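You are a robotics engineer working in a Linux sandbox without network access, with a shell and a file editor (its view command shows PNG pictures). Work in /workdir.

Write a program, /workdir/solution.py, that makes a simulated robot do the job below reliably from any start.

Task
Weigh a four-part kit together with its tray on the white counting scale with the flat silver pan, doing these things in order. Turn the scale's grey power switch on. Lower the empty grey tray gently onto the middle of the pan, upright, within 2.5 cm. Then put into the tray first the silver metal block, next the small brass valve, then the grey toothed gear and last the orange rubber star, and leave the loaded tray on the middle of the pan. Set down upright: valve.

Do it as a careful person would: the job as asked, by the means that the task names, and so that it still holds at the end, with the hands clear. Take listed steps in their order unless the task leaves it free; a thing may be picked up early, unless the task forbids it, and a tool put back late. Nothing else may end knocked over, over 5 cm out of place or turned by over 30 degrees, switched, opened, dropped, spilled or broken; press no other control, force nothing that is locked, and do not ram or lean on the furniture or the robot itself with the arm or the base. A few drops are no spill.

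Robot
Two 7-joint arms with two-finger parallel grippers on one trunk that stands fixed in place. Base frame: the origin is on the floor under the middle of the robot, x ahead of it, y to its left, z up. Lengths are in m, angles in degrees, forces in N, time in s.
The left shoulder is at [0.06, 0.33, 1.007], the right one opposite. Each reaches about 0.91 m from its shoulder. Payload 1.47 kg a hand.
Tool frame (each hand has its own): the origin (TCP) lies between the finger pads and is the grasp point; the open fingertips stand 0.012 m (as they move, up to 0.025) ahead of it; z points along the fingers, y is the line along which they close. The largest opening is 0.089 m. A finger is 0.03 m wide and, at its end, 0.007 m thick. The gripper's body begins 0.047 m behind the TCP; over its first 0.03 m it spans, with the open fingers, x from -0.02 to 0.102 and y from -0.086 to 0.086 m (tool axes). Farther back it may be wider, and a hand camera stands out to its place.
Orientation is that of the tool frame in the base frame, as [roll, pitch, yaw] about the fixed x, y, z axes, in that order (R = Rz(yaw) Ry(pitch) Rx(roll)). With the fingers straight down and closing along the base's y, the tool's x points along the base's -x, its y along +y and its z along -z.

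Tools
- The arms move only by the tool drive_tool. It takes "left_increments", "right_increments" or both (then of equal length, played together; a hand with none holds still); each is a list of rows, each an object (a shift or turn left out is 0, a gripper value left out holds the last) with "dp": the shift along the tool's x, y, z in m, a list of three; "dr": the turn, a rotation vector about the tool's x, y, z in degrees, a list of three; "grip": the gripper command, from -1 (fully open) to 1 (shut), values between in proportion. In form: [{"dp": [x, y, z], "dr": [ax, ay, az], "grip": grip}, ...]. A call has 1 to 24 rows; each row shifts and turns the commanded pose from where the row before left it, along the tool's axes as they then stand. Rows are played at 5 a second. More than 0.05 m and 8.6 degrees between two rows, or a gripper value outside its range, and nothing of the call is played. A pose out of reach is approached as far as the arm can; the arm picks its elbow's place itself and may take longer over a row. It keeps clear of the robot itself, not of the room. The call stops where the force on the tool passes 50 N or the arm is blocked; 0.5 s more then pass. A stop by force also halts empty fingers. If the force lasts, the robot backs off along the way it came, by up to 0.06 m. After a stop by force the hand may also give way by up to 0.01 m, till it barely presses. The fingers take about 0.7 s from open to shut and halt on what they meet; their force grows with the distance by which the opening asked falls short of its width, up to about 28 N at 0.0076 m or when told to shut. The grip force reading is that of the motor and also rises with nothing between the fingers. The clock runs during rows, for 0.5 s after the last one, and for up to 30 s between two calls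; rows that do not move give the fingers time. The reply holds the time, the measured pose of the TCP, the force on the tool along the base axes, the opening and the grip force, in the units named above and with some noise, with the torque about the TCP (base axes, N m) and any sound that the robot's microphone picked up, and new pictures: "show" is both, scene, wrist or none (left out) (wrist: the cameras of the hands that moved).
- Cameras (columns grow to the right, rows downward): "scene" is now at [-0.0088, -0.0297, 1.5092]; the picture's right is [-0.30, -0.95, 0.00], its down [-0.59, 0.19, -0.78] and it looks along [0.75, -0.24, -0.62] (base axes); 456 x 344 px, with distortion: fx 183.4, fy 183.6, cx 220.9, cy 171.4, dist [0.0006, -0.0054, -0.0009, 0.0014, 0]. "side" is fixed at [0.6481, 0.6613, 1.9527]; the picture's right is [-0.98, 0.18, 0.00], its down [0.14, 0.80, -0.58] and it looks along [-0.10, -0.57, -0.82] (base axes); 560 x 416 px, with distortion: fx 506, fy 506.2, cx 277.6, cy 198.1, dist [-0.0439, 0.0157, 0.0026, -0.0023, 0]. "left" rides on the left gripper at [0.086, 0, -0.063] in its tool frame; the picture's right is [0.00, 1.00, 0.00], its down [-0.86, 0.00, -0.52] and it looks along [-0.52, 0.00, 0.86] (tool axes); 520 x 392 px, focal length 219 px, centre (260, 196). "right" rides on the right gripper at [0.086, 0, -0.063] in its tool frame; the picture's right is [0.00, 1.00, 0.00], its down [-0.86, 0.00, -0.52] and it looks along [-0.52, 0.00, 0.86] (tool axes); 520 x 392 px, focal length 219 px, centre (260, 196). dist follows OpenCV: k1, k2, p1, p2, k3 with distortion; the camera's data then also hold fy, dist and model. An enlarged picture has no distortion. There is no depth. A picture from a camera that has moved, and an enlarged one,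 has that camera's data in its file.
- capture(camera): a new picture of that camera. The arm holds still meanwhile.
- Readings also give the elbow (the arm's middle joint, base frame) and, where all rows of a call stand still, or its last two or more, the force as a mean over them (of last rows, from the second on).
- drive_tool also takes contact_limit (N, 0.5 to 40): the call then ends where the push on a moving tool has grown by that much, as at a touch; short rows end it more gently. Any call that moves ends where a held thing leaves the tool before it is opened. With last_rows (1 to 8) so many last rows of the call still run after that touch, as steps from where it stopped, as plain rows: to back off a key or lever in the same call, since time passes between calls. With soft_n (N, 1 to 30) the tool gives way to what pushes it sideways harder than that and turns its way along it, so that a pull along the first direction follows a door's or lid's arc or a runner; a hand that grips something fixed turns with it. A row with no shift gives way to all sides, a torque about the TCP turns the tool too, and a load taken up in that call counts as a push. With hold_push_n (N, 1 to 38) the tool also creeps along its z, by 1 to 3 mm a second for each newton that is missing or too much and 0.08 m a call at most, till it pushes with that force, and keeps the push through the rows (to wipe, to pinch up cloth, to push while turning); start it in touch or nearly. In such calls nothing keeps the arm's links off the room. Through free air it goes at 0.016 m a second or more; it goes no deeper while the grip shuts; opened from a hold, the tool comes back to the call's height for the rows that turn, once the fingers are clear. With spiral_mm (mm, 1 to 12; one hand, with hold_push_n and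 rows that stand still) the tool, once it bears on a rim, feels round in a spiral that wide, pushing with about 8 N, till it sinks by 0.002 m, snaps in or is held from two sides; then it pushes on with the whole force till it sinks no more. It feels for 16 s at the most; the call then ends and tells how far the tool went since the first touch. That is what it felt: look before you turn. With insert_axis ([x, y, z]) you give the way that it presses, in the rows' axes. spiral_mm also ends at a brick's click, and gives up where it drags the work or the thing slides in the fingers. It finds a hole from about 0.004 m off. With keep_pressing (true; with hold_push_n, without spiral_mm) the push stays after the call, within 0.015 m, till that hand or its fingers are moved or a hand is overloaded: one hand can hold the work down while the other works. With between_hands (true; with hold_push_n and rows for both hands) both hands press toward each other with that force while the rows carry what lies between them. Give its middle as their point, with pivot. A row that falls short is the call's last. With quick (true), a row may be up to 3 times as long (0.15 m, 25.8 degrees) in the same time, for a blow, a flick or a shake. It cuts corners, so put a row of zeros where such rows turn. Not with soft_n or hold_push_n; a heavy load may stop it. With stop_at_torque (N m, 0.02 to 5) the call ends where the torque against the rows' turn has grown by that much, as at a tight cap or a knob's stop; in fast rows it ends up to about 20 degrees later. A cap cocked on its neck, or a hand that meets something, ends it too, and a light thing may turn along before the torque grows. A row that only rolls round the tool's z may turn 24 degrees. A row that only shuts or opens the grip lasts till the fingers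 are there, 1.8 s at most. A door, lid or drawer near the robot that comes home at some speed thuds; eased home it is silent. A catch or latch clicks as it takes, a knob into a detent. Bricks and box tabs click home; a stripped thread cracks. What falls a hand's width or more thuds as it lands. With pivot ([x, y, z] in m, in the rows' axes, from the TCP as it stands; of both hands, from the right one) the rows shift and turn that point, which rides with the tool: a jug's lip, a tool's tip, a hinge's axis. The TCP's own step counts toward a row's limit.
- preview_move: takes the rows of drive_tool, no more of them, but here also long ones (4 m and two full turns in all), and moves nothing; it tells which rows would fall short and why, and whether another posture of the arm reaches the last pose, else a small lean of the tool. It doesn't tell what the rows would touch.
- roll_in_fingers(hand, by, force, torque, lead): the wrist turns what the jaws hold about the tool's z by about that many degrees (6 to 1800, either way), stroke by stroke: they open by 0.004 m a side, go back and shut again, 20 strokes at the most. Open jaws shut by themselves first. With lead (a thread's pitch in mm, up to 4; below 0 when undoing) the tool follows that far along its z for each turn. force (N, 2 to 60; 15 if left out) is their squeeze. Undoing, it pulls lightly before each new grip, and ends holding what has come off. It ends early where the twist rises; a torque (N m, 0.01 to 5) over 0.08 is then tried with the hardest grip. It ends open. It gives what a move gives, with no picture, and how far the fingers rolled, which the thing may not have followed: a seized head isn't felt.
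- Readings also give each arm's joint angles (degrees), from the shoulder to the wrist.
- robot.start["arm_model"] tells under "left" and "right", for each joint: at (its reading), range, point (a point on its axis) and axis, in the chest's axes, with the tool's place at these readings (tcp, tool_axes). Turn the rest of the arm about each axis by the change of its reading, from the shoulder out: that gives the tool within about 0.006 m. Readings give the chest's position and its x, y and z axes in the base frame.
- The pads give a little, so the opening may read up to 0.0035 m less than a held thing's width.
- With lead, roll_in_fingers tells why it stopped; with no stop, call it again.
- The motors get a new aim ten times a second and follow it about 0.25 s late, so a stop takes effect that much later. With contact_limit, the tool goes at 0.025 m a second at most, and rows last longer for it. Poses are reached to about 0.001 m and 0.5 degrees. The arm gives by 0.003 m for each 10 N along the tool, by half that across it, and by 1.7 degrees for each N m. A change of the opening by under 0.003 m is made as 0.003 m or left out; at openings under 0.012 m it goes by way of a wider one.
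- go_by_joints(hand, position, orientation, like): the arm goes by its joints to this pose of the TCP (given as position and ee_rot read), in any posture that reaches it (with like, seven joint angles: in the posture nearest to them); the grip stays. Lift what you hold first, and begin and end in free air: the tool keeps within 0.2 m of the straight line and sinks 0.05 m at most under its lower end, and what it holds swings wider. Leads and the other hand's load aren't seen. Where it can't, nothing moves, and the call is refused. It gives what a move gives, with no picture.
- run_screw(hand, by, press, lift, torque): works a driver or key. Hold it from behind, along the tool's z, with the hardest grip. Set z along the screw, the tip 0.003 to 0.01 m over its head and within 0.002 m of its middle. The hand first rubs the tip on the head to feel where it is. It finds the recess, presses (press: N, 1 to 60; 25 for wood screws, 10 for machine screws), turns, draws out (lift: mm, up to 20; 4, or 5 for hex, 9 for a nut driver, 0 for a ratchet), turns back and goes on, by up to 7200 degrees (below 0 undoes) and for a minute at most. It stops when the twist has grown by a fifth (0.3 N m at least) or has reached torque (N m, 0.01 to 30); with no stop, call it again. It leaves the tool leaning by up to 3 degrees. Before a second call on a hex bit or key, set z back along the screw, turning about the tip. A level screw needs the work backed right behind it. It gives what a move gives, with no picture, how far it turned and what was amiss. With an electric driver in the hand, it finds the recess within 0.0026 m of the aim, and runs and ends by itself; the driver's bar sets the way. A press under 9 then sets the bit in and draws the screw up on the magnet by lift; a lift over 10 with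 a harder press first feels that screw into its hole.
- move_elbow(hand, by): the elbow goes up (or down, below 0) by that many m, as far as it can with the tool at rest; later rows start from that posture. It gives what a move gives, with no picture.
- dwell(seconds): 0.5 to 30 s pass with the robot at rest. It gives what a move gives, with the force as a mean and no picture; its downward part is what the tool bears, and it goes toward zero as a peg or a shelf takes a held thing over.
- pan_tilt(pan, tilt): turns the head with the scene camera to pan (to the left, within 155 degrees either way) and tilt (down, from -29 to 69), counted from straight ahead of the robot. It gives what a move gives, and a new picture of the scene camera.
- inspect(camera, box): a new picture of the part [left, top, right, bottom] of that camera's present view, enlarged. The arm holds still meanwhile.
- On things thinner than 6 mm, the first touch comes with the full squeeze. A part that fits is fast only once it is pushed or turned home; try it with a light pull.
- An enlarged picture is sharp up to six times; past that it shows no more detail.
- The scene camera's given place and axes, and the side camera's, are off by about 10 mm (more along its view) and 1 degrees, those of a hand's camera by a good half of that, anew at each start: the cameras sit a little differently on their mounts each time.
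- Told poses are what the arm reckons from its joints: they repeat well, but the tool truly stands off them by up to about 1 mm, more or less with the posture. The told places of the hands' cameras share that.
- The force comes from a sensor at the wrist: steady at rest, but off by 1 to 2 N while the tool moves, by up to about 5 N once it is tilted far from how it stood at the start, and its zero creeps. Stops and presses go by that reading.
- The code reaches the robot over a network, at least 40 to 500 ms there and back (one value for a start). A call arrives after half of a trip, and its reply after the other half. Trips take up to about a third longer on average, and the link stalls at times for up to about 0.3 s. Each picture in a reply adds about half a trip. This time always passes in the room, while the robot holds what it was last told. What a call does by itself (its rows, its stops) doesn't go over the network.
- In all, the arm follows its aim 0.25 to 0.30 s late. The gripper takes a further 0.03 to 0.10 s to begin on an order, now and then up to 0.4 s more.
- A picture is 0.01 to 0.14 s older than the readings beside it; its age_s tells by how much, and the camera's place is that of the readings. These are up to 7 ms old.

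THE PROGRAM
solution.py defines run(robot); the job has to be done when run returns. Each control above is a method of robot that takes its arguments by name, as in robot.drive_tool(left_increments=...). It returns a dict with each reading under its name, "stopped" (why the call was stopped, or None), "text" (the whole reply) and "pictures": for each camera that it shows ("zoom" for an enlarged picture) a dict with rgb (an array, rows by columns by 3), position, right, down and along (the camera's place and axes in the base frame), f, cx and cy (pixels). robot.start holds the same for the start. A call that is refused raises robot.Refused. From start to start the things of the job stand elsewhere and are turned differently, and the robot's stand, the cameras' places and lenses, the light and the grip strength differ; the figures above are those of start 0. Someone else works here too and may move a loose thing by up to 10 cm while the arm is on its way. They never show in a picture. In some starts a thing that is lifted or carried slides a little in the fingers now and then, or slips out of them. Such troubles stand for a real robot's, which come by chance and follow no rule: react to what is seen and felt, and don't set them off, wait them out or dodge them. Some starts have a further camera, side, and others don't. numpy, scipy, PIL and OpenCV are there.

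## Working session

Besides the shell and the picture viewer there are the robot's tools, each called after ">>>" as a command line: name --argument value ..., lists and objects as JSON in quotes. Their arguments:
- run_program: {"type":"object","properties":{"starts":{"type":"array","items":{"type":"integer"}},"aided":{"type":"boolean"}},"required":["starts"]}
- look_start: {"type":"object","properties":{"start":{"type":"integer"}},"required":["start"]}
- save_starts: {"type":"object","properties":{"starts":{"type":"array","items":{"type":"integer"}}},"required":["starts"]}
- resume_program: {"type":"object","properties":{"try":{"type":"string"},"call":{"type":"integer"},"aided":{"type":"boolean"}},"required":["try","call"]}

Start 0 reads:
clock: 0.0
left_position: [0.3753, 0.1113, 1.1214]
left_ee_rot: [180.0, 0.1, -180.0]
left_ft_force: [0.0, 0.0, 0.0]
left_moment: [0.0, 0.0, 0.0]
left_opening: 0.0887
left_finger_force: 0.0
left_joint angles: [55.5, -18.3, -16.7, 109.2, -5.2, 88.3, -140.3]
left_elbow: [0.0472, 0.3752, 1.3008]
right_position: [0.3075, -0.243, 1.1527]
right_ee_rot: [-179.9, 0.0, 180.0]
right_ft_force: [0.0, 0.0, 0.0]
right_moment: [0.0, 0.0, 0.0]
right_opening: 0.0887
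right_finger_force: 0.1
right_joint angles: [62.6, -44.1, -23.0, 118.4, -16.3, 102.9, -138.0]
right_elbow: [-0.0, -0.4899, 1.251]
chest position: [-0.0001, 0.0002, 1.007]
chest axes: [[1.0, 0.0004, 0.0], [-0.0004, 1.0, 0.0], [0.0, 0.0, 1.0]]
head pan, tilt: [-17.7, 38.5]
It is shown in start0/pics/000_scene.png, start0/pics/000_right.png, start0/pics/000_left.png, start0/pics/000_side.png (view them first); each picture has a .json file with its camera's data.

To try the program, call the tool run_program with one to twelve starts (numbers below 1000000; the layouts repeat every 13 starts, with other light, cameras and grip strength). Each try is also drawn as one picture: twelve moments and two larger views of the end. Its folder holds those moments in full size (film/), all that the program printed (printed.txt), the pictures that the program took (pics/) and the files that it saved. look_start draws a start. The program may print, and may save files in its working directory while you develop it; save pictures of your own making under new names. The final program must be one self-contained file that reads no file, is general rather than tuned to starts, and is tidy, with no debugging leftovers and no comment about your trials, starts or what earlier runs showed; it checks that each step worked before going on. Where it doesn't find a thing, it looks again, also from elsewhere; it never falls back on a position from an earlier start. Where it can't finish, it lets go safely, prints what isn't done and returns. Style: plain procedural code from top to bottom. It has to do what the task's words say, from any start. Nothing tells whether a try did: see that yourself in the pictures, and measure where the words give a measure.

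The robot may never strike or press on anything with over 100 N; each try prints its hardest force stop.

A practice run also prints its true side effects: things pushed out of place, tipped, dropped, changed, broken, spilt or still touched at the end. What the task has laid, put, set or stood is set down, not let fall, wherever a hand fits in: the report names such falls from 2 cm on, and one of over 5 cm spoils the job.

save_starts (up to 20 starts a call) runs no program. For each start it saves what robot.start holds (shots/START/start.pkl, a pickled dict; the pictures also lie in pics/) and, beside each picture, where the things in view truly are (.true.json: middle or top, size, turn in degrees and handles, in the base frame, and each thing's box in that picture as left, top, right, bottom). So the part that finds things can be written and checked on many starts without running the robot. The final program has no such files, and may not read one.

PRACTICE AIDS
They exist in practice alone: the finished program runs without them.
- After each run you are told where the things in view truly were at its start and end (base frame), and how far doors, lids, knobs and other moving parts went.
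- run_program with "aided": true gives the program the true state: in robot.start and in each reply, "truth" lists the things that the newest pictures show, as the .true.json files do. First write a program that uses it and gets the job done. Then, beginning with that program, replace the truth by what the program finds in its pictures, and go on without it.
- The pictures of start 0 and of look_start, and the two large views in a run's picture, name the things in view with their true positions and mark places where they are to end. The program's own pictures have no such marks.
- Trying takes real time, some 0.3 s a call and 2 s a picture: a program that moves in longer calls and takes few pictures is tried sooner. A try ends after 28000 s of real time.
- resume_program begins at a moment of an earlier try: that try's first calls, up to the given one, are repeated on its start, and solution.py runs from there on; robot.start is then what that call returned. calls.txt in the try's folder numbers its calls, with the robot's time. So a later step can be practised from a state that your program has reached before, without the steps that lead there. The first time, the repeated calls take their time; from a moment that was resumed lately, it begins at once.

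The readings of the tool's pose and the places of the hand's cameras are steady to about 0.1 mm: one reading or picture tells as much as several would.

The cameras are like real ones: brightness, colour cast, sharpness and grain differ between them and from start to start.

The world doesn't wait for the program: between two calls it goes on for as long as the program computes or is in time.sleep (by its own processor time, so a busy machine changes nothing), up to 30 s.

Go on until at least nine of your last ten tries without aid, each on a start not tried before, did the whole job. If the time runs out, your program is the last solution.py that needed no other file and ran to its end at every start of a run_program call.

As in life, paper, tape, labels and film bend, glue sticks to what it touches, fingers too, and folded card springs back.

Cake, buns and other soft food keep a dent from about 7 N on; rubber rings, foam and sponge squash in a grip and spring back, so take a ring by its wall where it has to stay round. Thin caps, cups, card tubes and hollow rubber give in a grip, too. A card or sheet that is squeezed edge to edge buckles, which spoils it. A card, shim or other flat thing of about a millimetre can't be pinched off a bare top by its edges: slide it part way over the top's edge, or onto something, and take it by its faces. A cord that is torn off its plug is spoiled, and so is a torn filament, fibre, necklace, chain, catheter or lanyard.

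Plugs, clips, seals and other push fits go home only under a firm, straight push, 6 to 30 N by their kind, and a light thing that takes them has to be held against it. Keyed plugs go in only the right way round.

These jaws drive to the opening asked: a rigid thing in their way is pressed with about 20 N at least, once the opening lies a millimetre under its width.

```bash
cd /workdir; ls -laR . | head -50; cat start0/pics/*.json; nproc; free -g; python3 -c "import cv2, scipy, numpy; print(cv2.__version__, scipy.__version__, numpy.__version__)"; pip list 2>/dev/null
```

```text
.:
total 16
drwxr-xr-x  4 agent agent 4096 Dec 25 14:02 .
drwxr-xr-x 22 root  root  4096 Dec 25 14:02 ..
drwxr-xr-x  2 agent agent 4096 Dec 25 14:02 pics
drwxr-xr-x  3 agent agent 4096 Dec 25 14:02 start0

./pics:
total 8
drwxr-xr-x 2 agent agent 4096 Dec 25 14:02 .
drwxr-xr-x 4 agent agent 4096 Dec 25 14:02 ..

./start0:
total 12
drwxr-xr-x 3 agent agent 4096 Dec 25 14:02 .
drwxr-xr-x 4 agent agent 4096 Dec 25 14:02 ..
drwxr-xr-x 2 agent agent 4096 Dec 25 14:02 pics

./start0/pics:
total 1148
drwxr-xr-x 2 agent agent   4096 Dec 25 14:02 .
drwxr-xr-x 3 agent agent   4096 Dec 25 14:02 ..
-rw-r--r-- 1 agent agent    195 Jan  1  1970 000_left.json
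-rw-r--r-- 1 agent agent 303709 Jan  1  1970 000_left.png
-rw-r--r-- 1 agent agent    196 Jan  1  1970 000_right.json
-rw-r--r-- 1 agent agent 273654 Jan  1  1970 000_right.png
-rw-r--r-- 1 agent agent    279 Jan  1  1970 000_scene.json
-rw-r--r-- 1 agent agent 254537 Jan  1  1970 000_scene.png
-rw-r--r-- 1 agent agent    277 Jan  1  1970 000_side.json
-rw-r--r-- 1 agent agent 310771 Jan  1  1970 000_side.png
{"position": [0.2894, 0.1116, 1.184], "right": [-0.0013, 1.0, -0.0007], "down": [0.8555, 0.0014, 0.5179], "along": [0.5179, 0.0001, -0.8555], "f": 219.4, "cx": 260.0, "cy": 196.0, "age_s": 0.029}{"position": [0.221, -0.2429, 1.2162], "right": [-0.0016, 1.0, -0.0022], "down": [0.8557, 0.0025, 0.5174], "along": [0.5174, -0.001, -0.8557], "f": 219.4, "cx": 260.0, "cy": 196.0, "age_s": 0.028}{"position": [-0.0088, -0.0297, 1.5092], "right": [-0.3033, -0.9529, 0.0], "down": [-0.5929, 0.1887, -0.7829], "along": [0.746, -0.2374, -0.6222], "f": 183.4, "cx": 220.9, "cy": 171.4, "fy": 183.6, "dist": [0.0006, -0.0054, -0.0009, 0.0014, 0], "model": "radial", "age_s": 0.035}{"position": [0.6481, 0.6613, 1.9527], "right": [-0.9843, 0.1767, 0.0], "down": [0.1445, 0.8048, -0.5758], "along": [-0.1017, -0.5667, -0.8176], "f": 506.0, "cx": 277.6, "cy": 198.1, "fy": 506.2, "dist": [-0.0439, 0.0157, 0.0026, -0.0023, 0], "model": "radial", "age_s": 0.039}2
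               total        used        free      shared  buff/cache   available
Mem:               3           0           3           0           0           3
Swap:              0           0           0
4.12.0 1.16.1 2.3.5
```

View /workdir/start0/pics/000_scene.png

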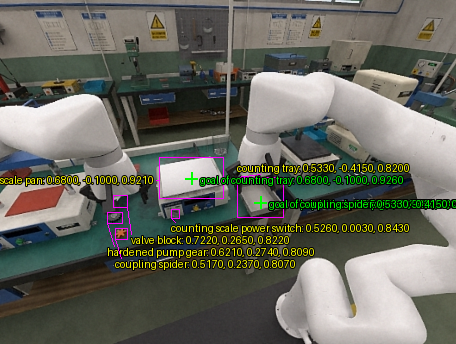

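View /workdir/start0/pics/000_right.png

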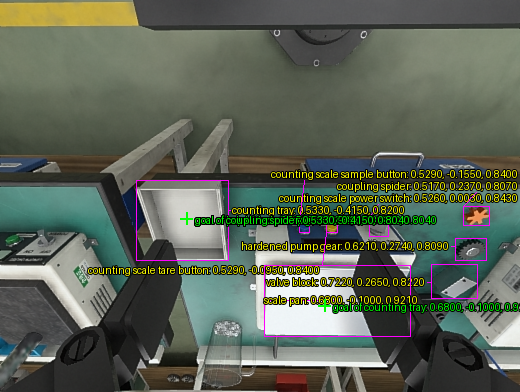

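View /workdir/start0/pics/000_left.png

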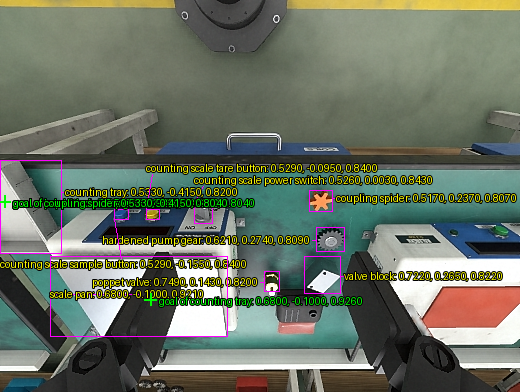

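View /workdir/start0/pics/000_side.png

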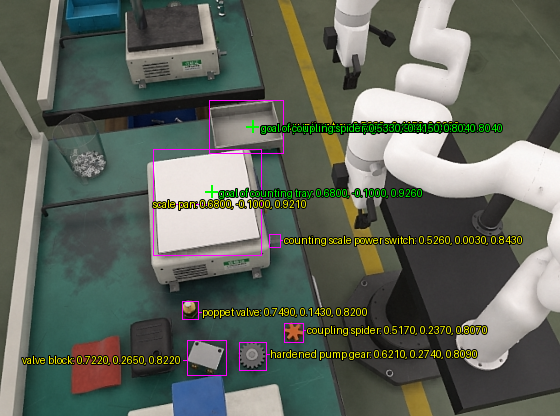

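>>> save_starts --starts '[0,1,2,3,4,5,6,7,8,9,10,11,12]'

```text
shots/0: start.pkl, pics/000_scene.true.json, pics/000_right.true.json, pics/000_left.true.json, pics/000_side.true.json
shots/1: start.pkl, pics/000_scene.true.json, pics/000_right.true.json, pics/000_left.true.json, pics/000_side.true.json
shots/2: start.pkl, pics/000_scene.true.json, pics/000_right.true.json, pics/000_left.true.json, pics/000_side.true.json
shots/3: start.pkl, pics/000_scene.true.json, pics/000_right.true.json, pics/000_left.true.json, pics/000_side.true.json
shots/4: start.pkl, pics/000_scene.true.json, pics/000_right.true.json, pics/000_left.true.json, pics/000_side.true.json
shots/5: start.pkl, pics/000_scene.true.json, pics/000_right.true.json, pics/000_left.true.json, pics/000_side.true.json
shots/6: start.pkl, pics/000_scene.true.json, pics/000_right.true.json, pics/000_left.true.json, pics/000_side.true.json
shots/7: start.pkl, pics/000_scene.true.json, pics/000_right.true.json, pics/000_left.true.json, pics/000_side.true.json
shots/8: start.pkl, pics/000_scene.true.json, pics/000_right.true.json, pics/000_left.true.json, pics/000_side.true.json
shots/9: start.pkl, pics/000_scene.true.json, pics/000_right.true.json, pics/000_left.true.json, pics/000_side.true.json
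shots/10: start.pkl, pics/000_scene.true.json, pics/000_right.true.json, pics/000_left.true.json, pics/000_side.true.json
shots/11: start.pkl, pics/000_scene.true.json, pics/000_right.true.json, pics/000_left.true.json, pics/000_side.true.json
shots/12: start.pkl, pics/000_scene.true.json, pics/000_right.true.json, pics/000_left.true.json, pics/000_side.true.json
```

```bash
cd /workdir; ls shots/0 shots/0/pics; cat shots/0/pics/000_side.true.json; echo; python3 -c "
import pickle
s=pickle.load(open('shots/0/start.pkl','rb'))
for k,v in s.items():
    if k=='pictures':
        for c,p in v.items(): print(c,{a:(b if a!='rgb' else b.shape) for a,b in p.items()})
    else: print(repr(k),':',v)
"
```

```text
shots/0:
pics
start.pkl

shots/0/pics:
000_left.json
000_left.png
000_left.true.json
000_right.json
000_right.png
000_right.true.json
000_scene.json
000_scene.png
000_scene.true.json
000_side.json
000_side.png
000_side.true.json
{"time_s": 0.0, "things": [{"name": "counting scale power switch", "centre": [0.526, 0.003, 0.843], "handles": [[0.518, 0.003, 0.843]], "moves": "turns", "axis": [1.0, 0.0, 0.0], "pivot": [0.538, 0.003, 0.843], "now": 0.0, "shut_open": [0.0, 90.0], "box": [269, 234, 280, 247]}, {"name": "counting tray", "centre": [0.533, -0.415, 0.82], "size": [0.16, 0.2, 0.04], "yaw": -90.0, "tilt": 0, "foot_top_z": [0.8, 0.84], "box": [209, 100, 283, 153]}, {"name": "scale pan", "top": [0.68, -0.1, 0.926], "size": [0.24, 0.2], "yaw": -90.0}, {"name": "valve block", "centre": [0.722, 0.265, 0.822], "size": [0.07, 0.05, 0.045], "yaw": 153.0, "tilt": 0, "foot_top_z": [0.8, 0.845], "box": [187, 340, 226, 375]}, {"name": "counting tray", "top": [0.533, -0.415, 0.804], "size": [0.144, 0.184], "yaw": -90.0}, {"name": "poppet valve", "centre": [0.749, 0.143, 0.82], "size":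 [0.033, 0.038, 0.04], "yaw": -168.0, "tilt": 0, "foot_top_z": [0.8, 0.84], "box": [182, 301, 198, 319]}, {"name": "hardened pump gear", "centre": [0.621, 0.274, 0.809], "size": [0.059, 0.058, 0.018], "yaw": 180.0, "tilt": 0, "foot_top_z": [0.8, 0.818], "box": [239, 342, 266, 370]}, {"name": "coupling spider", "centre": [0.517, 0.237, 0.807], "size": [0.042, 0.041, 0.014], "yaw": 91.0, "tilt": 0, "foot_top_z": [0.8, 0.814], "box": [284, 323, 303, 342]}, {"name": "counting scale tare button", "centre": [0.529, -0.095, 0.84], "handles": [[0.524, -0.095, 0.84]], "moves": "slides", "axis": [1.0, 0.0, 0.0], "now": -0.0, "shut_open": [0.0, 0.004]}, {"name": "counting scale sample button", "centre": [0.529, -0.155, 0.84], "handles": [[0.524, -0.155, 0.84]], "moves": "slides", "axis": [1.0, 0.0, 0.0], "now": -0.0, "shut_open": [0.0, 0.004]}, {"name": "scale pan", "centre": [0.68, -0.1, 0.921], "moves": "slides", "axis": [0.0, 0.0, -1.0], "now": -0.0, "shut_open": [0.0, 0.005], "box": [153, 149, 261, 255]}]}
'stopped' : None
'text' : clock: 0.0
left_position: [0.3753, 0.1113, 1.1214]
left_ee_rot: [180.0, 0.1, -180.0]
left_ft_force: [0.0, 0.0, 0.0]
left_moment: [0.0, 0.0, 0.0]
left_opening: 0.0887
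left_finger_force: 0.0
left_joint angles: [55.5, -18.3, -16.7, 109.2, -5.2, 88.3, -140.3]
left_elbow: [0.0472, 0.3752, 1.3008]
right_position: [0.3075, -0.243, 1.1527]
right_ee_rot: [-179.9, 0.0, 180.0]
right_ft_force: [0.0, 0.0, 0.0]
right_moment: [0.0, 0.0, 0.0]
right_opening: 0.0887
right_finger_force: 0.1
right_joint angles: [62.6, -44.1, -23.0, 118.4, -16.3, 102.9, -138.0]
right_elbow: [-0.0, -0.4899, 1.251]
chest position: [-0.0001, 0.0002, 1.007]
chest axes: [[1.0, 0.0004, 0.0], [-0.0004, 1.0, 0.0], [0.0, 0.0, 1.0]]
head pan, tilt: [-17.7, 38.5]
'clock' : 0.0
'left_position' : [0.3753, 0.1113, 1.1214]
'left_ee_rot' : [180.0, 0.1, -180.0]
'left_ft_force' : [0.0, 0.0, 0.0]
'left_moment' : [0.0, 0.0, 0.0]
'left_opening' : 0.0887
'left_finger_force' : 0.0
'left_joint angles' : [55.5, -18.3, -16.7, 109.2, -5.2, 88.3, -140.3]
'left_elbow' : [0.0472, 0.3752, 1.3008]
'right_position' : [0.3075, -0.243, 1.1527]
'right_ee_rot' : [-179.9, 0.0, 180.0]
'right_ft_force' : [0.0, 0.0, 0.0]
'right_moment' : [0.0, 0.0, 0.0]
'right_opening' : 0.0887
'right_finger_force' : 0.1
'right_joint angles' : [62.6, -44.1, -23.0, 118.4, -16.3, 102.9, -138.0]
'right_elbow' : [-0.0, -0.4899, 1.251]
'chest position' : [-0.0001, 0.0002, 1.007]
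'chest axes' : [[1.0, 0.0004, 0.0], [-0.0004, 1.0, 0.0], [0.0, 0.0, 1.0]]
'head pan, tilt' : [-17.7, 38.5]
scene {'position': array([-0.0088, -0.0297,  1.5092]), 'right': array([-0.3033, -0.9529,  0.    ]), 'down': array([-0.5929,  0.1887, -0.7829]), 'along': array([ 0.746 , -0.2374, -0.6222]), 'f': 183.4, 'cx': 220.9, 'cy': 171.4, 'fy': 183.6, 'dist': array([ 0.0006, -0.0054, -0.0009,  0.0014,  0.    ]), 'model': 'radial', 'age_s': 0.035, 'rgb': (344, 456, 3)}
right {'position': array([ 0.221 , -0.2429,  1.2162]), 'right': array([-0.0016,  1.    , -0.0022]), 'down': array([0.8557, 0.0025, 0.5174]), 'along': array([ 0.5174, -0.001 , -0.8557]), 'f': 219.4, 'cx': 260.0, 'cy': 196.0, 'age_s': 0.028, 'rgb': (392, 520, 3)}
left {'position': array([0.2894, 0.1116, 1.184 ]), 'right': array([-1.3e-03,  1.0e+00, -7.0e-04]), 'down': array([0.8555, 0.0014, 0.5179]), 'along': array([ 5.179e-01,  1.000e-04, -8.555e-01]), 'f': 219.4, 'cx': 260.0, 'cy': 196.0, 'age_s': 0.029, 'rgb': (392, 520, 3)}
side {'position': array([0.6481, 0.6613, 1.9527]), 'right': array([-0.9843,  0.1767,  0.    ]), 'down': array([ 0.1445,  0.8048, -0.5758]), 'along': array([-0.1017, -0.5667, -0.8176]), 'f': 506.0, 'cx': 277.6, 'cy': 198.1, 'fy': 506.2, 'dist': array([-0.0439,  0.0157,  0.0026, -0.0023,  0.    ]), 'model': 'radial', 'age_s': 0.039, 'rgb': (416, 560, 3)}
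'arm_model' : {'left': {'at': [55.48, -18.3, -16.66, 109.24, -5.2, 88.3, -140.29], 'range': [[-175.0, 175.0], [-116.0, 118.0], [-175.0, 175.0], [-3.0, 181.0], [-175.0, 175.0], [-95.0, 178.0], [-175.0, 175.0]], 'point': [[0.06, 0.33, 0.0], [0.06, 0.33, 0.0], [0.0079, 0.4058, 0.2782], [0.0473, 0.375, 0.294], [0.3166, 0.1599, 0.3612], [0.3166, 0.1599, 0.3612], [0.3751, 0.1113, 0.2643]], 'axis': [[0.0, 0.0, -1.0], [0.8239, 0.5667, 0.0], [0.1779, -0.2587, -0.9494], [0.6352, 0.7671, -0.09], [-0.7683, 0.6395, 0.029], [0.6398, 0.7686, 0.0006], [-0.0009, 0.0, 1.0]], 'slides': [False, False, False, False, False, False, False], 'tcp': [0.3753, 0.1113, 0.1145], 'tool_axes': [[-1.0, 0.0012, -0.0009], [0.0012, 1.0, 0.0], [0.0009, 0.0, -1.0]]}, 'right': {'at': [62.58, -44.09, -22.99, 118.4, -16.28, 102.86, -138.04], 'range': [[-175.0, 175.0], [-116.0, 118.0], [-175.0, 175.0], [-3.0, 181.0], [-175.0, 175.0], [-95.0, 178.0], [-175.0, 175.0]], 'point': [[0.06, -0.33, 0.0], [0.06, -0.33, 0.0], [-0.0339, -0.5109, 0.2105], [0.0003, -0.4896, 0.2441], [0.2509, -0.2935, 0.3926], [0.2509, -0.2935, 0.3926], [0.3075, -0.2428, 0.2956]], 'axis': [[0.0, 0.0, 1.0], [-0.8876, 0.4606, 0.0], [-0.3205, -0.6176, 0.7183], [-0.6879, 0.673, 0.2717], [0.7253, 0.6518, 0.2218], [-0.6681, 0.7441, -0.0017], [0.0006, -0.0018, -1.0]], 'slides': [False, False, False, False, False, False, False], 'tcp': [0.3075, -0.2431, 0.1458], 'tool_axes': [[-1.0, 0.0007, -0.0006], [0.0007, 1.0, -0.0018], [0.0006, -0.0018, -1.0]]}}
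```

```bash
cd /workdir; cat > truth.py <<'E'
import json,glob,pickle,sys
def things(s):
    d={}
    for f in sorted(glob.glob(f'shots/{s}/pics/*.true.json')):
        for t in json.load(open(f))['things']:
            k=t['name']+(' top' if 'top' in t else '')
            d.setdefault(k,t)
    return d
if __name__=='__main__':
  for s in map(int,sys.argv[1:]):
    st=pickle.load(open(f'shots/{s}/start.pkl','rb'))
    print('==',s,st['left_position'],st['left_ee_rot'],st['right_position'],st['right_ee_rot'],st['head pan, tilt'],st['chest position'],list(st['pictures']))
    for k,t in sorted(things(s).items()):
        print('  ',k,{a:b for a,b in t.items() if a not in('name','box','moves','now','tilt')})
E
python3 truth.py 0 1 2 3 4 5 6 7 8 9 10 11 12
```

```text
== 0 [0.3753, 0.1113, 1.1214] [180.0, 0.1, -180.0] [0.3075, -0.243, 1.1527] [-179.9, 0.0, 180.0] [-17.7, 38.5] [-0.0001, 0.0002, 1.007] ['scene', 'right', 'left', 'side']
   counting scale power switch {'centre': [0.526, 0.003, 0.843], 'handles': [[0.518, 0.003, 0.843]], 'axis': [1.0, 0.0, 0.0], 'pivot': [0.538, 0.003, 0.843], 'shut_open': [0.0, 90.0]}
   counting scale sample button {'centre': [0.529, -0.155, 0.84], 'handles': [[0.524, -0.155, 0.84]], 'axis': [1.0, 0.0, 0.0], 'shut_open': [0.0, 0.004]}
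   counting scale tare button {'centre': [0.529, -0.095, 0.84], 'handles': [[0.524, -0.095, 0.84]], 'axis': [1.0, 0.0, 0.0], 'shut_open': [0.0, 0.004]}
   counting tray {'centre': [0.533, -0.415, 0.82], 'size': [0.16, 0.2, 0.04], 'yaw': -90.0, 'foot_top_z': [0.8, 0.84]}
   counting tray top {'top': [0.533, -0.415, 0.804], 'size': [0.144, 0.184], 'yaw': -90.0}
   coupling spider {'centre': [0.517, 0.237, 0.807], 'size': [0.042, 0.041, 0.014], 'yaw': 91.0, 'foot_top_z': [0.8, 0.814]}
   hardened pump gear {'centre': [0.621, 0.274, 0.809], 'size': [0.059, 0.058, 0.018], 'yaw': 180.0, 'foot_top_z': [0.8, 0.818]}
   poppet valve {'centre': [0.749, 0.143, 0.82], 'size': [0.033, 0.038, 0.04], 'yaw': -168.0, 'foot_top_z': [0.8, 0.84]}
   scale pan {'centre': [0.68, -0.1, 0.921], 'axis': [0.0, 0.0, -1.0], 'shut_open': [0.0, 0.005]}
   scale pan top {'top': [0.68, -0.1, 0.926], 'size': [0.24, 0.2], 'yaw': -90.0}
   valve block {'centre': [0.722, 0.265, 0.822], 'size': [0.07, 0.05, 0.045], 'yaw': 153.0, 'foot_top_z': [0.8, 0.845]}
== 1 [0.3685, 0.1328, 1.1478] [180.0, 0.0, -179.9] [0.3368, -0.1991, 1.1282] [-180.0, 0.0, -179.9] [2.9, 49.1] [0.0, 0.0, 1.0068] ['scene', 'right', 'left', 'side']
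   counting scale power switch {'centre': [0.576, 0.053, 0.843], 'handles': [[0.568, 0.053, 0.843]], 'axis': [1.0, 0.0, 0.0], 'pivot': [0.588, 0.053, 0.843], 'shut_open': [0.0, 90.0]}
   counting scale sample button {'centre': [0.579, -0.105, 0.84], 'handles': [[0.574, -0.105, 0.84]], 'axis': [1.0, 0.0, 0.0], 'shut_open': [0.0, 0.004]}
   counting scale tare button {'centre': [0.579, -0.045, 0.84], 'handles': [[0.574, -0.045, 0.84]], 'axis': [1.0, 0.0, 0.0], 'shut_open': [0.0, 0.004]}
   counting tray {'centre': [0.811, -0.376, 0.82], 'size': [0.16, 0.2, 0.04], 'yaw': -90.0, 'foot_top_z': [0.8, 0.84]}
   counting tray top {'top': [0.811, -0.376, 0.804], 'size': [0.144, 0.184], 'yaw': -90.0}
   coupling spider {'centre': [0.528, 0.295, 0.807], 'size': [0.042, 0.041, 0.014], 'yaw': -154.0, 'foot_top_z': [0.8, 0.814]}
   hardened pump gear {'centre': [0.601, 0.375, 0.809], 'size': [0.059, 0.058, 0.018], 'yaw': 7.0, 'foot_top_z': [0.8, 0.818]}
   poppet stem {'centre': [0.52, -0.055, 0.854], 'axis': [0.0, 0.0, -1.0], 'shut_open': [0.0, 0.008]}
   poppet valve {'centre': [0.52, -0.055, 0.82], 'size': [0.033, 0.038, 0.04], 'yaw': -162.0, 'foot_top_z': [0.8, 0.84]}
   scale pan top {'top': [0.73, -0.05, 0.926], 'size': [0.24, 0.2], 'yaw': -90.0}
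   valve block {'centre': [0.753, 0.212, 0.822], 'size': [0.07, 0.05, 0.045], 'yaw': 131.0, 'foot_top_z': [0.8, 0.845]}
== 2 [0.3197, -0.0159, 1.1919] [179.9, 0.0, -180.0] [0.3052, -0.3859, 1.1523] [180.0, 0.0, 180.0] [-11.2, 48.5] [0.0003, -0.0, 1.0069] ['scene', 'right', 'left', 'side']
   counting scale power switch {'centre': [0.426, -0.147, 0.843], 'handles': [[0.418, -0.147, 0.843]], 'axis': [1.0, 0.0, 0.0], 'pivot': [0.438, -0.147, 0.843], 'shut_open': [0.0, 90.0]}
   counting scale sample button {'centre': [0.429, -0.305, 0.84], 'handles': [[0.424, -0.305, 0.84]], 'axis': [1.0, 0.0, 0.0], 'shut_open': [0.0, 0.004]}
   counting scale tare button {'centre': [0.429, -0.245, 0.84], 'handles': [[0.424, -0.245, 0.84]], 'axis': [1.0, 0.0, 0.0], 'shut_open': [0.0, 0.004]}
   counting tray {'centre': [0.486, -0.548, 0.82], 'size': [0.16, 0.2, 0.04], 'yaw': -90.0, 'foot_top_z': [0.8, 0.84]}
   counting tray top {'top': [0.486, -0.548, 0.804], 'size': [0.144, 0.184], 'yaw': -90.0}
   coupling spider {'centre': [0.631, -0.051, 0.807], 'size': [0.042, 0.041, 0.014], 'yaw': -54.0, 'foot_top_z': [0.8, 0.814]}
   hardened pump gear {'centre': [0.39, 0.329, 0.809], 'size': [0.059, 0.058, 0.018], 'yaw': 89.0, 'foot_top_z': [0.8, 0.818]}
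   poppet stem {'centre': [0.436, 0.21, 0.854], 'axis': [0.0, 0.0, -1.0], 'shut_open': [0.0, 0.008]}
   poppet valve {'centre': [0.436, 0.21, 0.82], 'size': [0.033, 0.038, 0.04], 'yaw': 98.0, 'foot_top_z': [0.8, 0.84]}
   scale pan {'centre': [0.58, -0.25, 0.921], 'axis': [0.0, 0.0, -1.0], 'shut_open': [0.0, 0.005]}
   scale pan top {'top': [0.58, -0.25, 0.926], 'size': [0.24, 0.2], 'yaw': -90.0}
   valve block {'centre': [0.374, -0.051, 0.822], 'size': [0.07, 0.05, 0.045], 'yaw': 60.0, 'foot_top_z': [0.8, 0.845]}
== 3 [0.3194, -0.0194, 1.182] [180.0, 0.0, 179.8] [0.3509, -0.407, 1.1075] [-180.0, 0.1, 179.9] [-47.7, 55.4] [0.0001, 0.0001, 1.0069] ['scene', 'right', 'left', 'side']
   counting scale power switch {'centre': [0.444, -0.37, 0.843], 'handles': [[0.439, -0.364, 0.843]], 'axis': [0.71, -0.71, 0.0], 'pivot': [0.453, -0.378, 0.843], 'shut_open': [0.0, 90.0]}
   counting scale sample button {'centre': [0.335, -0.484, 0.84], 'handles': [[0.332, -0.48, 0.84]], 'axis': [0.71, -0.71, 0.0], 'shut_open': [0.0, 0.004]}
   counting scale tare button {'centre': [0.377, -0.441, 0.84], 'handles': [[0.374, -0.438, 0.84]], 'axis': [0.71, -0.71, 0.0], 'shut_open': [0.0, 0.004]}
   counting tray {'centre': [0.142, -0.675, 0.82], 'size': [0.16, 0.2, 0.04], 'yaw': -135.0, 'foot_top_z': [0.8, 0.84]}
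   counting tray top {'top': [0.142, -0.675, 0.804], 'size': [0.144, 0.184], 'yaw': -135.0}
   coupling spider {'centre': [0.651, -0.418, 0.807], 'size': [0.042, 0.041, 0.014], 'yaw': -61.0, 'foot_top_z': [0.8, 0.814]}
   hardened pump gear {'centre': [0.704, -0.099, 0.809], 'size': [0.059, 0.058, 0.018], 'yaw': 13.0, 'foot_top_z': [0.8, 0.818]}
   poppet stem {'centre': [0.566, -0.274, 0.854], 'axis': [0.0, 0.0, -1.0], 'shut_open': [0.0, 0.008]}
   poppet valve {'centre': [0.566, -0.274, 0.82], 'size': [0.033, 0.038, 0.04], 'yaw': 47.0, 'foot_top_z': [0.8, 0.84]}
   scale pan {'centre': [0.481, -0.552, 0.921], 'axis': [0.0, 0.0, -1.0], 'shut_open': [0.0, 0.005]}
   scale pan top {'top': [0.481, -0.552, 0.926], 'size': [0.24, 0.2], 'yaw': -135.0}
   valve block {'centre': [0.63, -0.2, 0.822], 'size': [0.07, 0.05, 0.045], 'yaw': -169.0, 'foot_top_z': [0.8, 0.845]}
== 4 [0.364, 0.1443, 1.211] [180.0, 0.0, -180.0] [0.3692, -0.1312, 1.1593] [180.0, 0.0, -180.0] [8.8, 43.2] [0.0001, 0.0001, 1.007] ['scene', 'right', 'left', 'side']
   counting scale power switch {'centre': [0.476, 0.053, 0.843], 'handles': [[0.468, 0.053, 0.843]], 'axis': [1.0, 0.0, 0.0], 'pivot': [0.488, 0.053, 0.843], 'shut_open': [0.0, 90.0]}
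   counting scale sample button {'centre': [0.479, -0.105, 0.84], 'handles': [[0.474, -0.105, 0.84]], 'axis': [1.0, 0.0, 0.0], 'shut_open': [0.0, 0.004]}
   counting scale tare button {'centre': [0.479, -0.045, 0.84], 'handles': [[0.474, -0.045, 0.84]], 'axis': [1.0, 0.0, 0.0], 'shut_open': [0.0, 0.004]}
   counting tray {'centre': [0.502, -0.303, 0.82], 'size': [0.16, 0.2, 0.04], 'yaw': -90.0, 'foot_top_z': [0.8, 0.84]}
   counting tray top {'top': [0.502, -0.303, 0.804], 'size': [0.144, 0.184], 'yaw': -90.0}
   coupling spider {'centre': [0.612, 0.165, 0.807], 'size': [0.042, 0.041, 0.014], 'yaw': -47.0, 'foot_top_z': [0.8, 0.814]}
   hardened pump gear {'centre': [0.481, 0.576, 0.809], 'size': [0.059, 0.058, 0.018], 'yaw': -101.0, 'foot_top_z': [0.8, 0.818]}
   poppet valve {'centre': [0.66, 0.285, 0.82], 'size': [0.033, 0.038, 0.04], 'yaw': 120.0, 'foot_top_z': [0.8, 0.84]}
   scale pan {'centre': [0.63, -0.05, 0.921], 'axis': [0.0, 0.0, -1.0], 'shut_open': [0.0, 0.005]}
   scale pan top {'top': [0.63, -0.05, 0.926], 'size': [0.24, 0.2], 'yaw': -90.0}
   valve block {'centre': [0.712, 0.172, 0.822], 'size': [0.07, 0.05, 0.045], 'yaw': -100.0, 'foot_top_z': [0.8, 0.845]}
== 5 [0.3769, 0.1061, 1.1802] [-180.0, 0.0, -180.0] [0.3424, -0.1898, 1.143] [-180.0, 0.0, -179.9] [0.0, 52.1] [0.0002, 0.0003, 1.0071] ['scene', 'right', 'left', 'side']
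   counting scale power switch {'centre': [0.526, 0.053, 0.843], 'handles': [[0.518, 0.053, 0.843]], 'axis': [1.0, 0.0, 0.0], 'pivot': [0.538, 0.053, 0.843], 'shut_open': [0.0, 90.0]}
   counting scale sample button {'centre': [0.529, -0.105, 0.84], 'handles': [[0.524, -0.105, 0.84]], 'axis': [1.0, 0.0, 0.0], 'shut_open': [0.0, 0.004]}
   counting scale tare button {'centre': [0.529, -0.045, 0.84], 'handles': [[0.524, -0.045, 0.84]], 'axis': [1.0, 0.0, 0.0], 'shut_open': [0.0, 0.004]}
   counting tray {'centre': [0.742, -0.388, 0.82], 'size': [0.16, 0.2, 0.04], 'yaw': -90.0, 'foot_top_z': [0.8, 0.84]}
   counting tray top {'top': [0.742, -0.388, 0.804], 'size': [0.144, 0.184], 'yaw': -90.0}
   coupling spider {'centre': [0.719, 0.21, 0.807], 'size': [0.042, 0.041, 0.014], 'yaw': -109.0, 'foot_top_z': [0.8, 0.814]}
   hardened pump gear {'centre': [0.465, 0.355, 0.809], 'size': [0.059, 0.058, 0.018], 'yaw': -14.0, 'foot_top_z': [0.8, 0.818]}
   poppet stem {'centre': [0.61, 0.165, 0.854], 'axis': [0.0, 0.0, -1.0], 'shut_open': [0.0, 0.008]}
   poppet valve {'centre': [0.61, 0.165, 0.82], 'size': [0.033, 0.038, 0.04], 'yaw': -53.0, 'foot_top_z': [0.8, 0.84]}
   scale pan {'centre': [0.68, -0.05, 0.921], 'axis': [0.0, 0.0, -1.0], 'shut_open': [0.0, 0.005]}
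   scale pan top {'top': [0.68, -0.05, 0.926], 'size': [0.24, 0.2], 'yaw': -90.0}
   valve block {'centre': [0.524, 0.148, 0.822], 'size': [0.07, 0.05, 0.045], 'yaw': -127.0, 'foot_top_z': [0.8, 0.845]}
== 6 [0.3907, -0.0267, 1.0858] [-180.0, 0.0, -180.0] [0.3333, -0.3624, 1.206] [-180.0, 0.0, -180.0] [-30.5, 52.5] [0.0001, 0.0001, 1.007] ['scene', 'right', 'left', 'side']
   counting scale power switch {'centre': [0.444, -0.37, 0.843], 'handles': [[0.439, -0.364, 0.843]], 'axis': [0.71, -0.71, 0.0], 'pivot': [0.453, -0.378, 0.843], 'shut_open': [0.0, 90.0]}
   counting scale sample button {'centre': [0.335, -0.483, 0.84], 'handles': [[0.332, -0.48, 0.84]], 'axis': [0.71, -0.71, 0.0], 'shut_open': [0.0, 0.004]}
   counting scale tare button {'centre': [0.377, -0.441, 0.84], 'handles': [[0.374, -0.438, 0.84]], 'axis': [0.71, -0.71, 0.0], 'shut_open': [0.0, 0.004]}
   counting tray {'centre': [0.325, -0.807, 0.82], 'size': [0.16, 0.2, 0.04], 'yaw': -135.0, 'foot_top_z': [0.8, 0.84]}
   counting tray top {'top': [0.325, -0.807, 0.804], 'size': [0.144, 0.184], 'yaw': -135.0}
   coupling spider {'centre': [0.672, -0.409, 0.807], 'size': [0.042, 0.041, 0.014], 'yaw': -101.0, 'foot_top_z': [0.8, 0.814]}
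   hardened pump gear {'centre': [0.619, -0.108, 0.809], 'size': [0.059, 0.058, 0.018], 'yaw': 138.0, 'foot_top_z': [0.8, 0.818]}
   poppet stem {'centre': [0.553, -0.266, 0.854], 'axis': [0.0, 0.0, -1.0], 'shut_open': [0.0, 0.008]}
   poppet valve {'centre': [0.553, -0.266, 0.82], 'size': [0.033, 0.038, 0.04], 'yaw': -14.0, 'foot_top_z': [0.8, 0.84]}
   scale pan {'centre': [0.481, -0.552, 0.921], 'axis': [0.0, 0.0, -1.0], 'shut_open': [0.0, 0.005]}
   scale pan top {'top': [0.481, -0.552, 0.926], 'size': [0.24, 0.2], 'yaw': -135.0}
   valve block {'centre': [0.779, -0.246, 0.822], 'size': [0.07, 0.05, 0.045], 'yaw': -71.0, 'foot_top_z': [0.8, 0.845]}
== 7 [0.3192, -0.0296, 1.1771] [180.0, 0.0, -179.9] [0.3894, -0.4149, 1.189] [-179.9, 0.0, -179.9] [-21.3, 50.0] [-0.0001, 0.0001, 1.007] ['scene', 'right', 'left', 'side']
   counting scale power switch {'centre': [0.326, -0.147, 0.843], 'handles': [[0.318, -0.147, 0.843]], 'axis': [1.0, 0.0, 0.0], 'pivot': [0.338, -0.147, 0.843], 'shut_open': [0.0, 90.0]}
   counting scale sample button {'centre': [0.329, -0.305, 0.84], 'handles': [[0.324, -0.305, 0.84]], 'axis': [1.0, 0.0, 0.0], 'shut_open': [0.0, 0.004]}
   counting scale tare button {'centre': [0.329, -0.245, 0.84], 'handles': [[0.324, -0.245, 0.84]], 'axis': [1.0, 0.0, 0.0], 'shut_open': [0.0, 0.004]}
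   counting tray {'centre': [0.381, -0.561, 0.82], 'size': [0.16, 0.2, 0.04], 'yaw': -90.0, 'foot_top_z': [0.8, 0.84]}
   counting tray top {'top': [0.381, -0.561, 0.804], 'size': [0.144, 0.184], 'yaw': -90.0}
   coupling spider {'centre': [0.371, 0.14, 0.807], 'size': [0.042, 0.041, 0.014], 'yaw': -131.0, 'foot_top_z': [0.8, 0.814]}
   hardened pump gear {'centre': [0.376, -0.057, 0.809], 'size': [0.059, 0.058, 0.018], 'yaw': -48.0, 'foot_top_z': [0.8, 0.818]}
   poppet stem {'centre': [0.31, -0.21, 0.854], 'axis': [0.0, 0.0, -1.0], 'shut_open': [0.0, 0.008]}
   poppet valve {'centre': [0.31, -0.21, 0.82], 'size': [0.033, 0.038, 0.04], 'yaw': 45.0, 'foot_top_z': [0.8, 0.84]}
   scale pan {'centre': [0.48, -0.25, 0.921], 'axis': [0.0, 0.0, -1.0], 'shut_open': [0.0, 0.005]}
   scale pan top {'top': [0.48, -0.25, 0.926], 'size': [0.24, 0.2], 'yaw': -90.0}
   valve block {'centre': [0.55, 0.173, 0.822], 'size': [0.07, 0.05, 0.045], 'yaw': -140.0, 'foot_top_z': [0.8, 0.845]}
== 8 [0.3773, 0.1055, 1.1384] [-180.0, 0.0, -180.0] [0.3686, -0.1321, 1.1511] [-179.9, 0.0, -180.0] [3.6, 43.1] [0.0, 0.0001, 1.007] ['scene', 'right', 'left', 'side']
   counting scale power switch {'centre': [0.476, 0.053, 0.843], 'handles': [[0.468, 0.053, 0.843]], 'axis': [1.0, 0.0, 0.0], 'pivot': [0.488, 0.053, 0.843], 'shut_open': [0.0, 90.0]}
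   counting scale sample button {'centre': [0.479, -0.105, 0.84], 'handles': [[0.474, -0.105, 0.84]], 'axis': [1.0, 0.0, 0.0], 'shut_open': [0.0, 0.004]}
   counting scale tare button {'centre': [0.479, -0.045, 0.84], 'handles': [[0.474, -0.045, 0.84]], 'axis': [1.0, 0.0, 0.0], 'shut_open': [0.0, 0.004]}
   counting tray {'centre': [0.646, -0.292, 0.82], 'size': [0.16, 0.2, 0.04], 'yaw': -90.0, 'foot_top_z': [0.8, 0.84]}
   counting tray top {'top': [0.646, -0.292, 0.804], 'size': [0.144, 0.184], 'yaw': -90.0}
   coupling spider {'centre': [0.565, 0.294, 0.807], 'size': [0.042, 0.041, 0.014], 'yaw': 165.0, 'foot_top_z': [0.8, 0.814]}
   hardened pump gear {'centre': [0.655, 0.262, 0.809], 'size': [0.059, 0.058, 0.018], 'yaw': -170.0, 'foot_top_z': [0.8, 0.818]}
   poppet stem {'centre': [0.542, 0.143, 0.854], 'axis': [0.0, 0.0, -1.0], 'shut_open': [0.0, 0.008]}
   poppet valve {'centre': [0.542, 0.143, 0.82], 'size': [0.033, 0.038, 0.04], 'yaw': 70.0, 'foot_top_z': [0.8, 0.84]}
   scale pan {'centre': [0.63, -0.05, 0.921], 'axis': [0.0, 0.0, -1.0], 'shut_open': [0.0, 0.005]}
   scale pan top {'top': [0.63, -0.05, 0.926], 'size': [0.24, 0.2], 'yaw': -90.0}
   valve block {'centre': [0.482, 0.473, 0.822], 'size': [0.07, 0.05, 0.045], 'yaw': -146.0, 'foot_top_z': [0.8, 0.845]}
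== 9 [0.3814, 0.0908, 1.1761] [179.9, 0.0, -179.9] [0.3727, -0.2744, 1.1121] [-180.0, 0.0, -179.9] [4.0, 49.3] [-0.0001, -0.0, 1.0071] ['scene', 'right', 'left', 'side']
   counting scale power switch {'centre': [0.476, 0.003, 0.843], 'handles': [[0.468, 0.003, 0.843]], 'axis': [1.0, 0.0, 0.0], 'pivot': [0.488, 0.003, 0.843], 'shut_open': [0.0, 90.0]}
   counting scale sample button {'centre': [0.479, -0.155, 0.84], 'handles': [[0.474, -0.155, 0.84]], 'axis': [1.0, 0.0, 0.0], 'shut_open': [0.0, 0.004]}
   counting scale tare button {'centre': [0.479, -0.095, 0.84], 'handles': [[0.474, -0.095, 0.84]], 'axis': [1.0, 0.0, 0.0], 'shut_open': [0.0, 0.004]}
   counting tray {'centre': [0.72, -0.428, 0.82], 'size': [0.16, 0.2, 0.04], 'yaw': -90.0, 'foot_top_z': [0.8, 0.84]}
   counting tray top {'top': [0.72, -0.428, 0.804], 'size': [0.144, 0.184], 'yaw': -90.0}
   coupling spider {'centre': [0.665, 0.285, 0.807], 'size': [0.042, 0.041, 0.014], 'yaw': -81.0, 'foot_top_z': [0.8, 0.814]}
   hardened pump gear {'centre': [0.614, 0.127, 0.809], 'size': [0.059, 0.058, 0.018], 'yaw': -157.0, 'foot_top_z': [0.8, 0.818]}
   poppet stem {'centre': [0.412, 0.336, 0.854], 'axis': [0.0, 0.0, -1.0], 'shut_open': [0.0, 0.008]}
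   poppet valve {'centre': [0.412, 0.336, 0.82], 'size': [0.033, 0.038, 0.04], 'yaw': -46.0, 'foot_top_z': [0.8, 0.84]}
   scale pan {'centre': [0.63, -0.1, 0.921], 'axis': [0.0, 0.0, -1.0], 'shut_open': [0.0, 0.005]}
   scale pan top {'top': [0.63, -0.1, 0.926], 'size': [0.24, 0.2], 'yaw': -90.0}
   valve block {'centre': [0.576, 0.255, 0.822], 'size': [0.07, 0.05, 0.045], 'yaw': -27.0, 'foot_top_z': [0.8, 0.845]}
== 10 [0.3725, 0.1201, 1.1831] [179.9, 0.0, -180.0] [0.3237, -0.2195, 1.1458] [180.0, -0.2, 180.0] [-0.7, 39.7] [0.0, 0.0001, 1.007] ['scene', 'right', 'left', 'side']
   counting scale power switch {'centre': [0.476, 0.003, 0.843], 'handles': [[0.468, 0.003, 0.843]], 'axis': [1.0, 0.0, 0.0], 'pivot': [0.488, 0.003, 0.843], 'shut_open': [0.0, 90.0]}
   counting scale sample button {'centre': [0.479, -0.155, 0.84], 'handles': [[0.474, -0.155, 0.84]], 'axis': [1.0, 0.0, 0.0], 'shut_open': [0.0, 0.004]}
   counting scale tare button {'centre': [0.479, -0.095, 0.84], 'handles': [[0.474, -0.095, 0.84]], 'axis': [1.0, 0.0, 0.0], 'shut_open': [0.0, 0.004]}
   counting tray {'centre': [0.593, -0.342, 0.82], 'size': [0.16, 0.2, 0.04], 'yaw': -90.0, 'foot_top_z': [0.8, 0.84]}
   counting tray top {'top': [0.593, -0.342, 0.804], 'size': [0.144, 0.184], 'yaw': -90.0}
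   coupling spider {'centre': [0.468, 0.157, 0.807], 'size': [0.042, 0.041, 0.014], 'yaw': -9.0, 'foot_top_z': [0.8, 0.814]}
   hardened pump gear {'centre': [0.412, 0.26, 0.809], 'size': [0.059, 0.058, 0.018], 'yaw': 90.0, 'foot_top_z': [0.8, 0.818]}
   poppet stem {'centre': [0.628, 0.102, 0.854], 'axis': [0.0, 0.0, -1.0], 'shut_open': [0.0, 0.008]}
   poppet valve {'centre': [0.628, 0.102, 0.82], 'size': [0.033, 0.038, 0.04], 'yaw': 87.0, 'foot_top_z': [0.8, 0.84]}
   scale pan {'centre': [0.63, -0.1, 0.921], 'axis': [0.0, 0.0, -1.0], 'shut_open': [0.0, 0.005]}
   scale pan top {'top': [0.63, -0.1, 0.926], 'size': [0.24, 0.2], 'yaw': -90.0}
   valve block {'centre': [0.508, 0.327, 0.822], 'size': [0.07, 0.05, 0.045], 'yaw': -143.0, 'foot_top_z': [0.8, 0.845]}
== 11 [0.3847, -0.0736, 1.1199] [-180.0, 0.0, 180.0] [0.3889, -0.5304, 1.146] [-180.0, 0.0, -180.0] [-33.4, 38.6] [-0.0, -0.0, 1.0069] ['scene', 'right', 'left', 'side']
   counting scale power switch {'centre': [0.444, -0.37, 0.843], 'handles': [[0.439, -0.364, 0.843]], 'axis': [0.71, -0.71, 0.0], 'pivot': [0.453, -0.378, 0.843], 'shut_open': [0.0, 90.0]}
   counting scale sample button {'centre': [0.335, -0.484, 0.84], 'handles': [[0.332, -0.48, 0.84]], 'axis': [0.71, -0.71, 0.0], 'shut_open': [0.0, 0.004]}
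   counting scale tare button {'centre': [0.377, -0.441, 0.84], 'handles': [[0.374, -0.438, 0.84]], 'axis': [0.71, -0.71, 0.0], 'shut_open': [0.0, 0.004]}
   counting tray {'centre': [0.381, -0.791, 0.82], 'size': [0.16, 0.2, 0.04], 'yaw': -135.0, 'foot_top_z': [0.8, 0.84]}
   counting tray top {'top': [0.381, -0.791, 0.804], 'size': [0.144, 0.184], 'yaw': -135.0}
   coupling spider {'centre': [0.626, -0.352, 0.807], 'size': [0.042, 0.041, 0.014], 'yaw': 96.0, 'foot_top_z': [0.8, 0.814]}
   hardened pump gear {'centre': [0.784, -0.019, 0.809], 'size': [0.059, 0.058, 0.018], 'yaw': 135.0, 'foot_top_z': [0.8, 0.818]}
   poppet stem {'centre': [0.503, -0.313, 0.854], 'axis': [0.0, 0.0, -1.0], 'shut_open': [0.0, 0.008]}
   poppet valve {'centre': [0.503, -0.313, 0.82], 'size': [0.033, 0.038, 0.04], 'yaw': 58.0, 'foot_top_z': [0.8, 0.84]}
   scale pan {'centre': [0.481, -0.552, 0.921], 'axis': [0.0, 0.0, -1.0], 'shut_open': [0.0, 0.005]}
   scale pan top {'top': [0.481, -0.552, 0.926], 'size': [0.24, 0.2], 'yaw': -135.0}
   valve block {'centre': [0.682, -0.144, 0.822], 'size': [0.07, 0.05, 0.045], 'yaw': -115.0, 'foot_top_z': [0.8, 0.845]}
== 12 [0.37, 0.1289, 1.1853] [-180.0, 0.0, -180.0] [0.3381, -0.1976, 1.2095] [-180.0, 0.0, -179.9] [-3.4, 48.4] [0.0001, -0.0, 1.0069] ['scene', 'right', 'left', 'side']
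   counting scale power switch {'centre': [0.526, 0.053, 0.843], 'handles': [[0.518, 0.053, 0.843]], 'axis': [1.0, 0.0, 0.0], 'pivot': [0.538, 0.053, 0.843], 'shut_open': [0.0, 90.0]}
   counting scale sample button {'centre': [0.529, -0.105, 0.84], 'handles': [[0.524, -0.105, 0.84]], 'axis': [1.0, 0.0, 0.0], 'shut_open': [0.0, 0.004]}
   counting scale tare button {'centre': [0.529, -0.045, 0.84], 'handles': [[0.524, -0.045, 0.84]], 'axis': [1.0, 0.0, 0.0], 'shut_open': [0.0, 0.004]}
   counting tray {'centre': [0.718, -0.36, 0.82], 'size': [0.16, 0.2, 0.04], 'yaw': -90.0, 'foot_top_z': [0.8, 0.84]}
   counting tray top {'top': [0.718, -0.36, 0.804], 'size': [0.144, 0.184], 'yaw': -90.0}
   coupling spider {'centre': [0.799, 0.153, 0.807], 'size': [0.042, 0.041, 0.014], 'yaw': 1.0, 'foot_top_z': [0.8, 0.814]}
   hardened pump gear {'centre': [0.549, 0.438, 0.809], 'size': [0.059, 0.058, 0.018], 'yaw': -171.0, 'foot_top_z': [0.8, 0.818]}
   poppet valve {'centre': [0.723, 0.269, 0.82], 'size': [0.033, 0.038, 0.04], 'yaw': -69.0, 'foot_top_z': [0.8, 0.84]}
   scale pan {'centre': [0.68, -0.05, 0.921], 'axis': [0.0, 0.0, -1.0], 'shut_open': [0.0, 0.005]}
   scale pan top {'top': [0.68, -0.05, 0.926], 'size': [0.24, 0.2], 'yaw': -90.0}
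   valve block {'centre': [0.55, 0.181, 0.822], 'size': [0.07, 0.05, 0.045], 'yaw': 13.0, 'foot_top_z': [0.8, 0.845]}
```

```bash
cd /workdir; mkdir -p v; python3 -c "
from PIL import Image
import numpy as np
for name,ss in (('a',range(0,6)),('b',range(6,13))):
    W=Image.new('RGB',(560*3,416*3 if name=='b' else 416*2))
    for i,s in enumerate(ss):
        W.paste(Image.open(f'shots/{s}/pics/000_side.png'),(560*(i%3),416*(i//3)))
    W.save(f'v/side_{name}.png')
"
```

```text
(no output)
```

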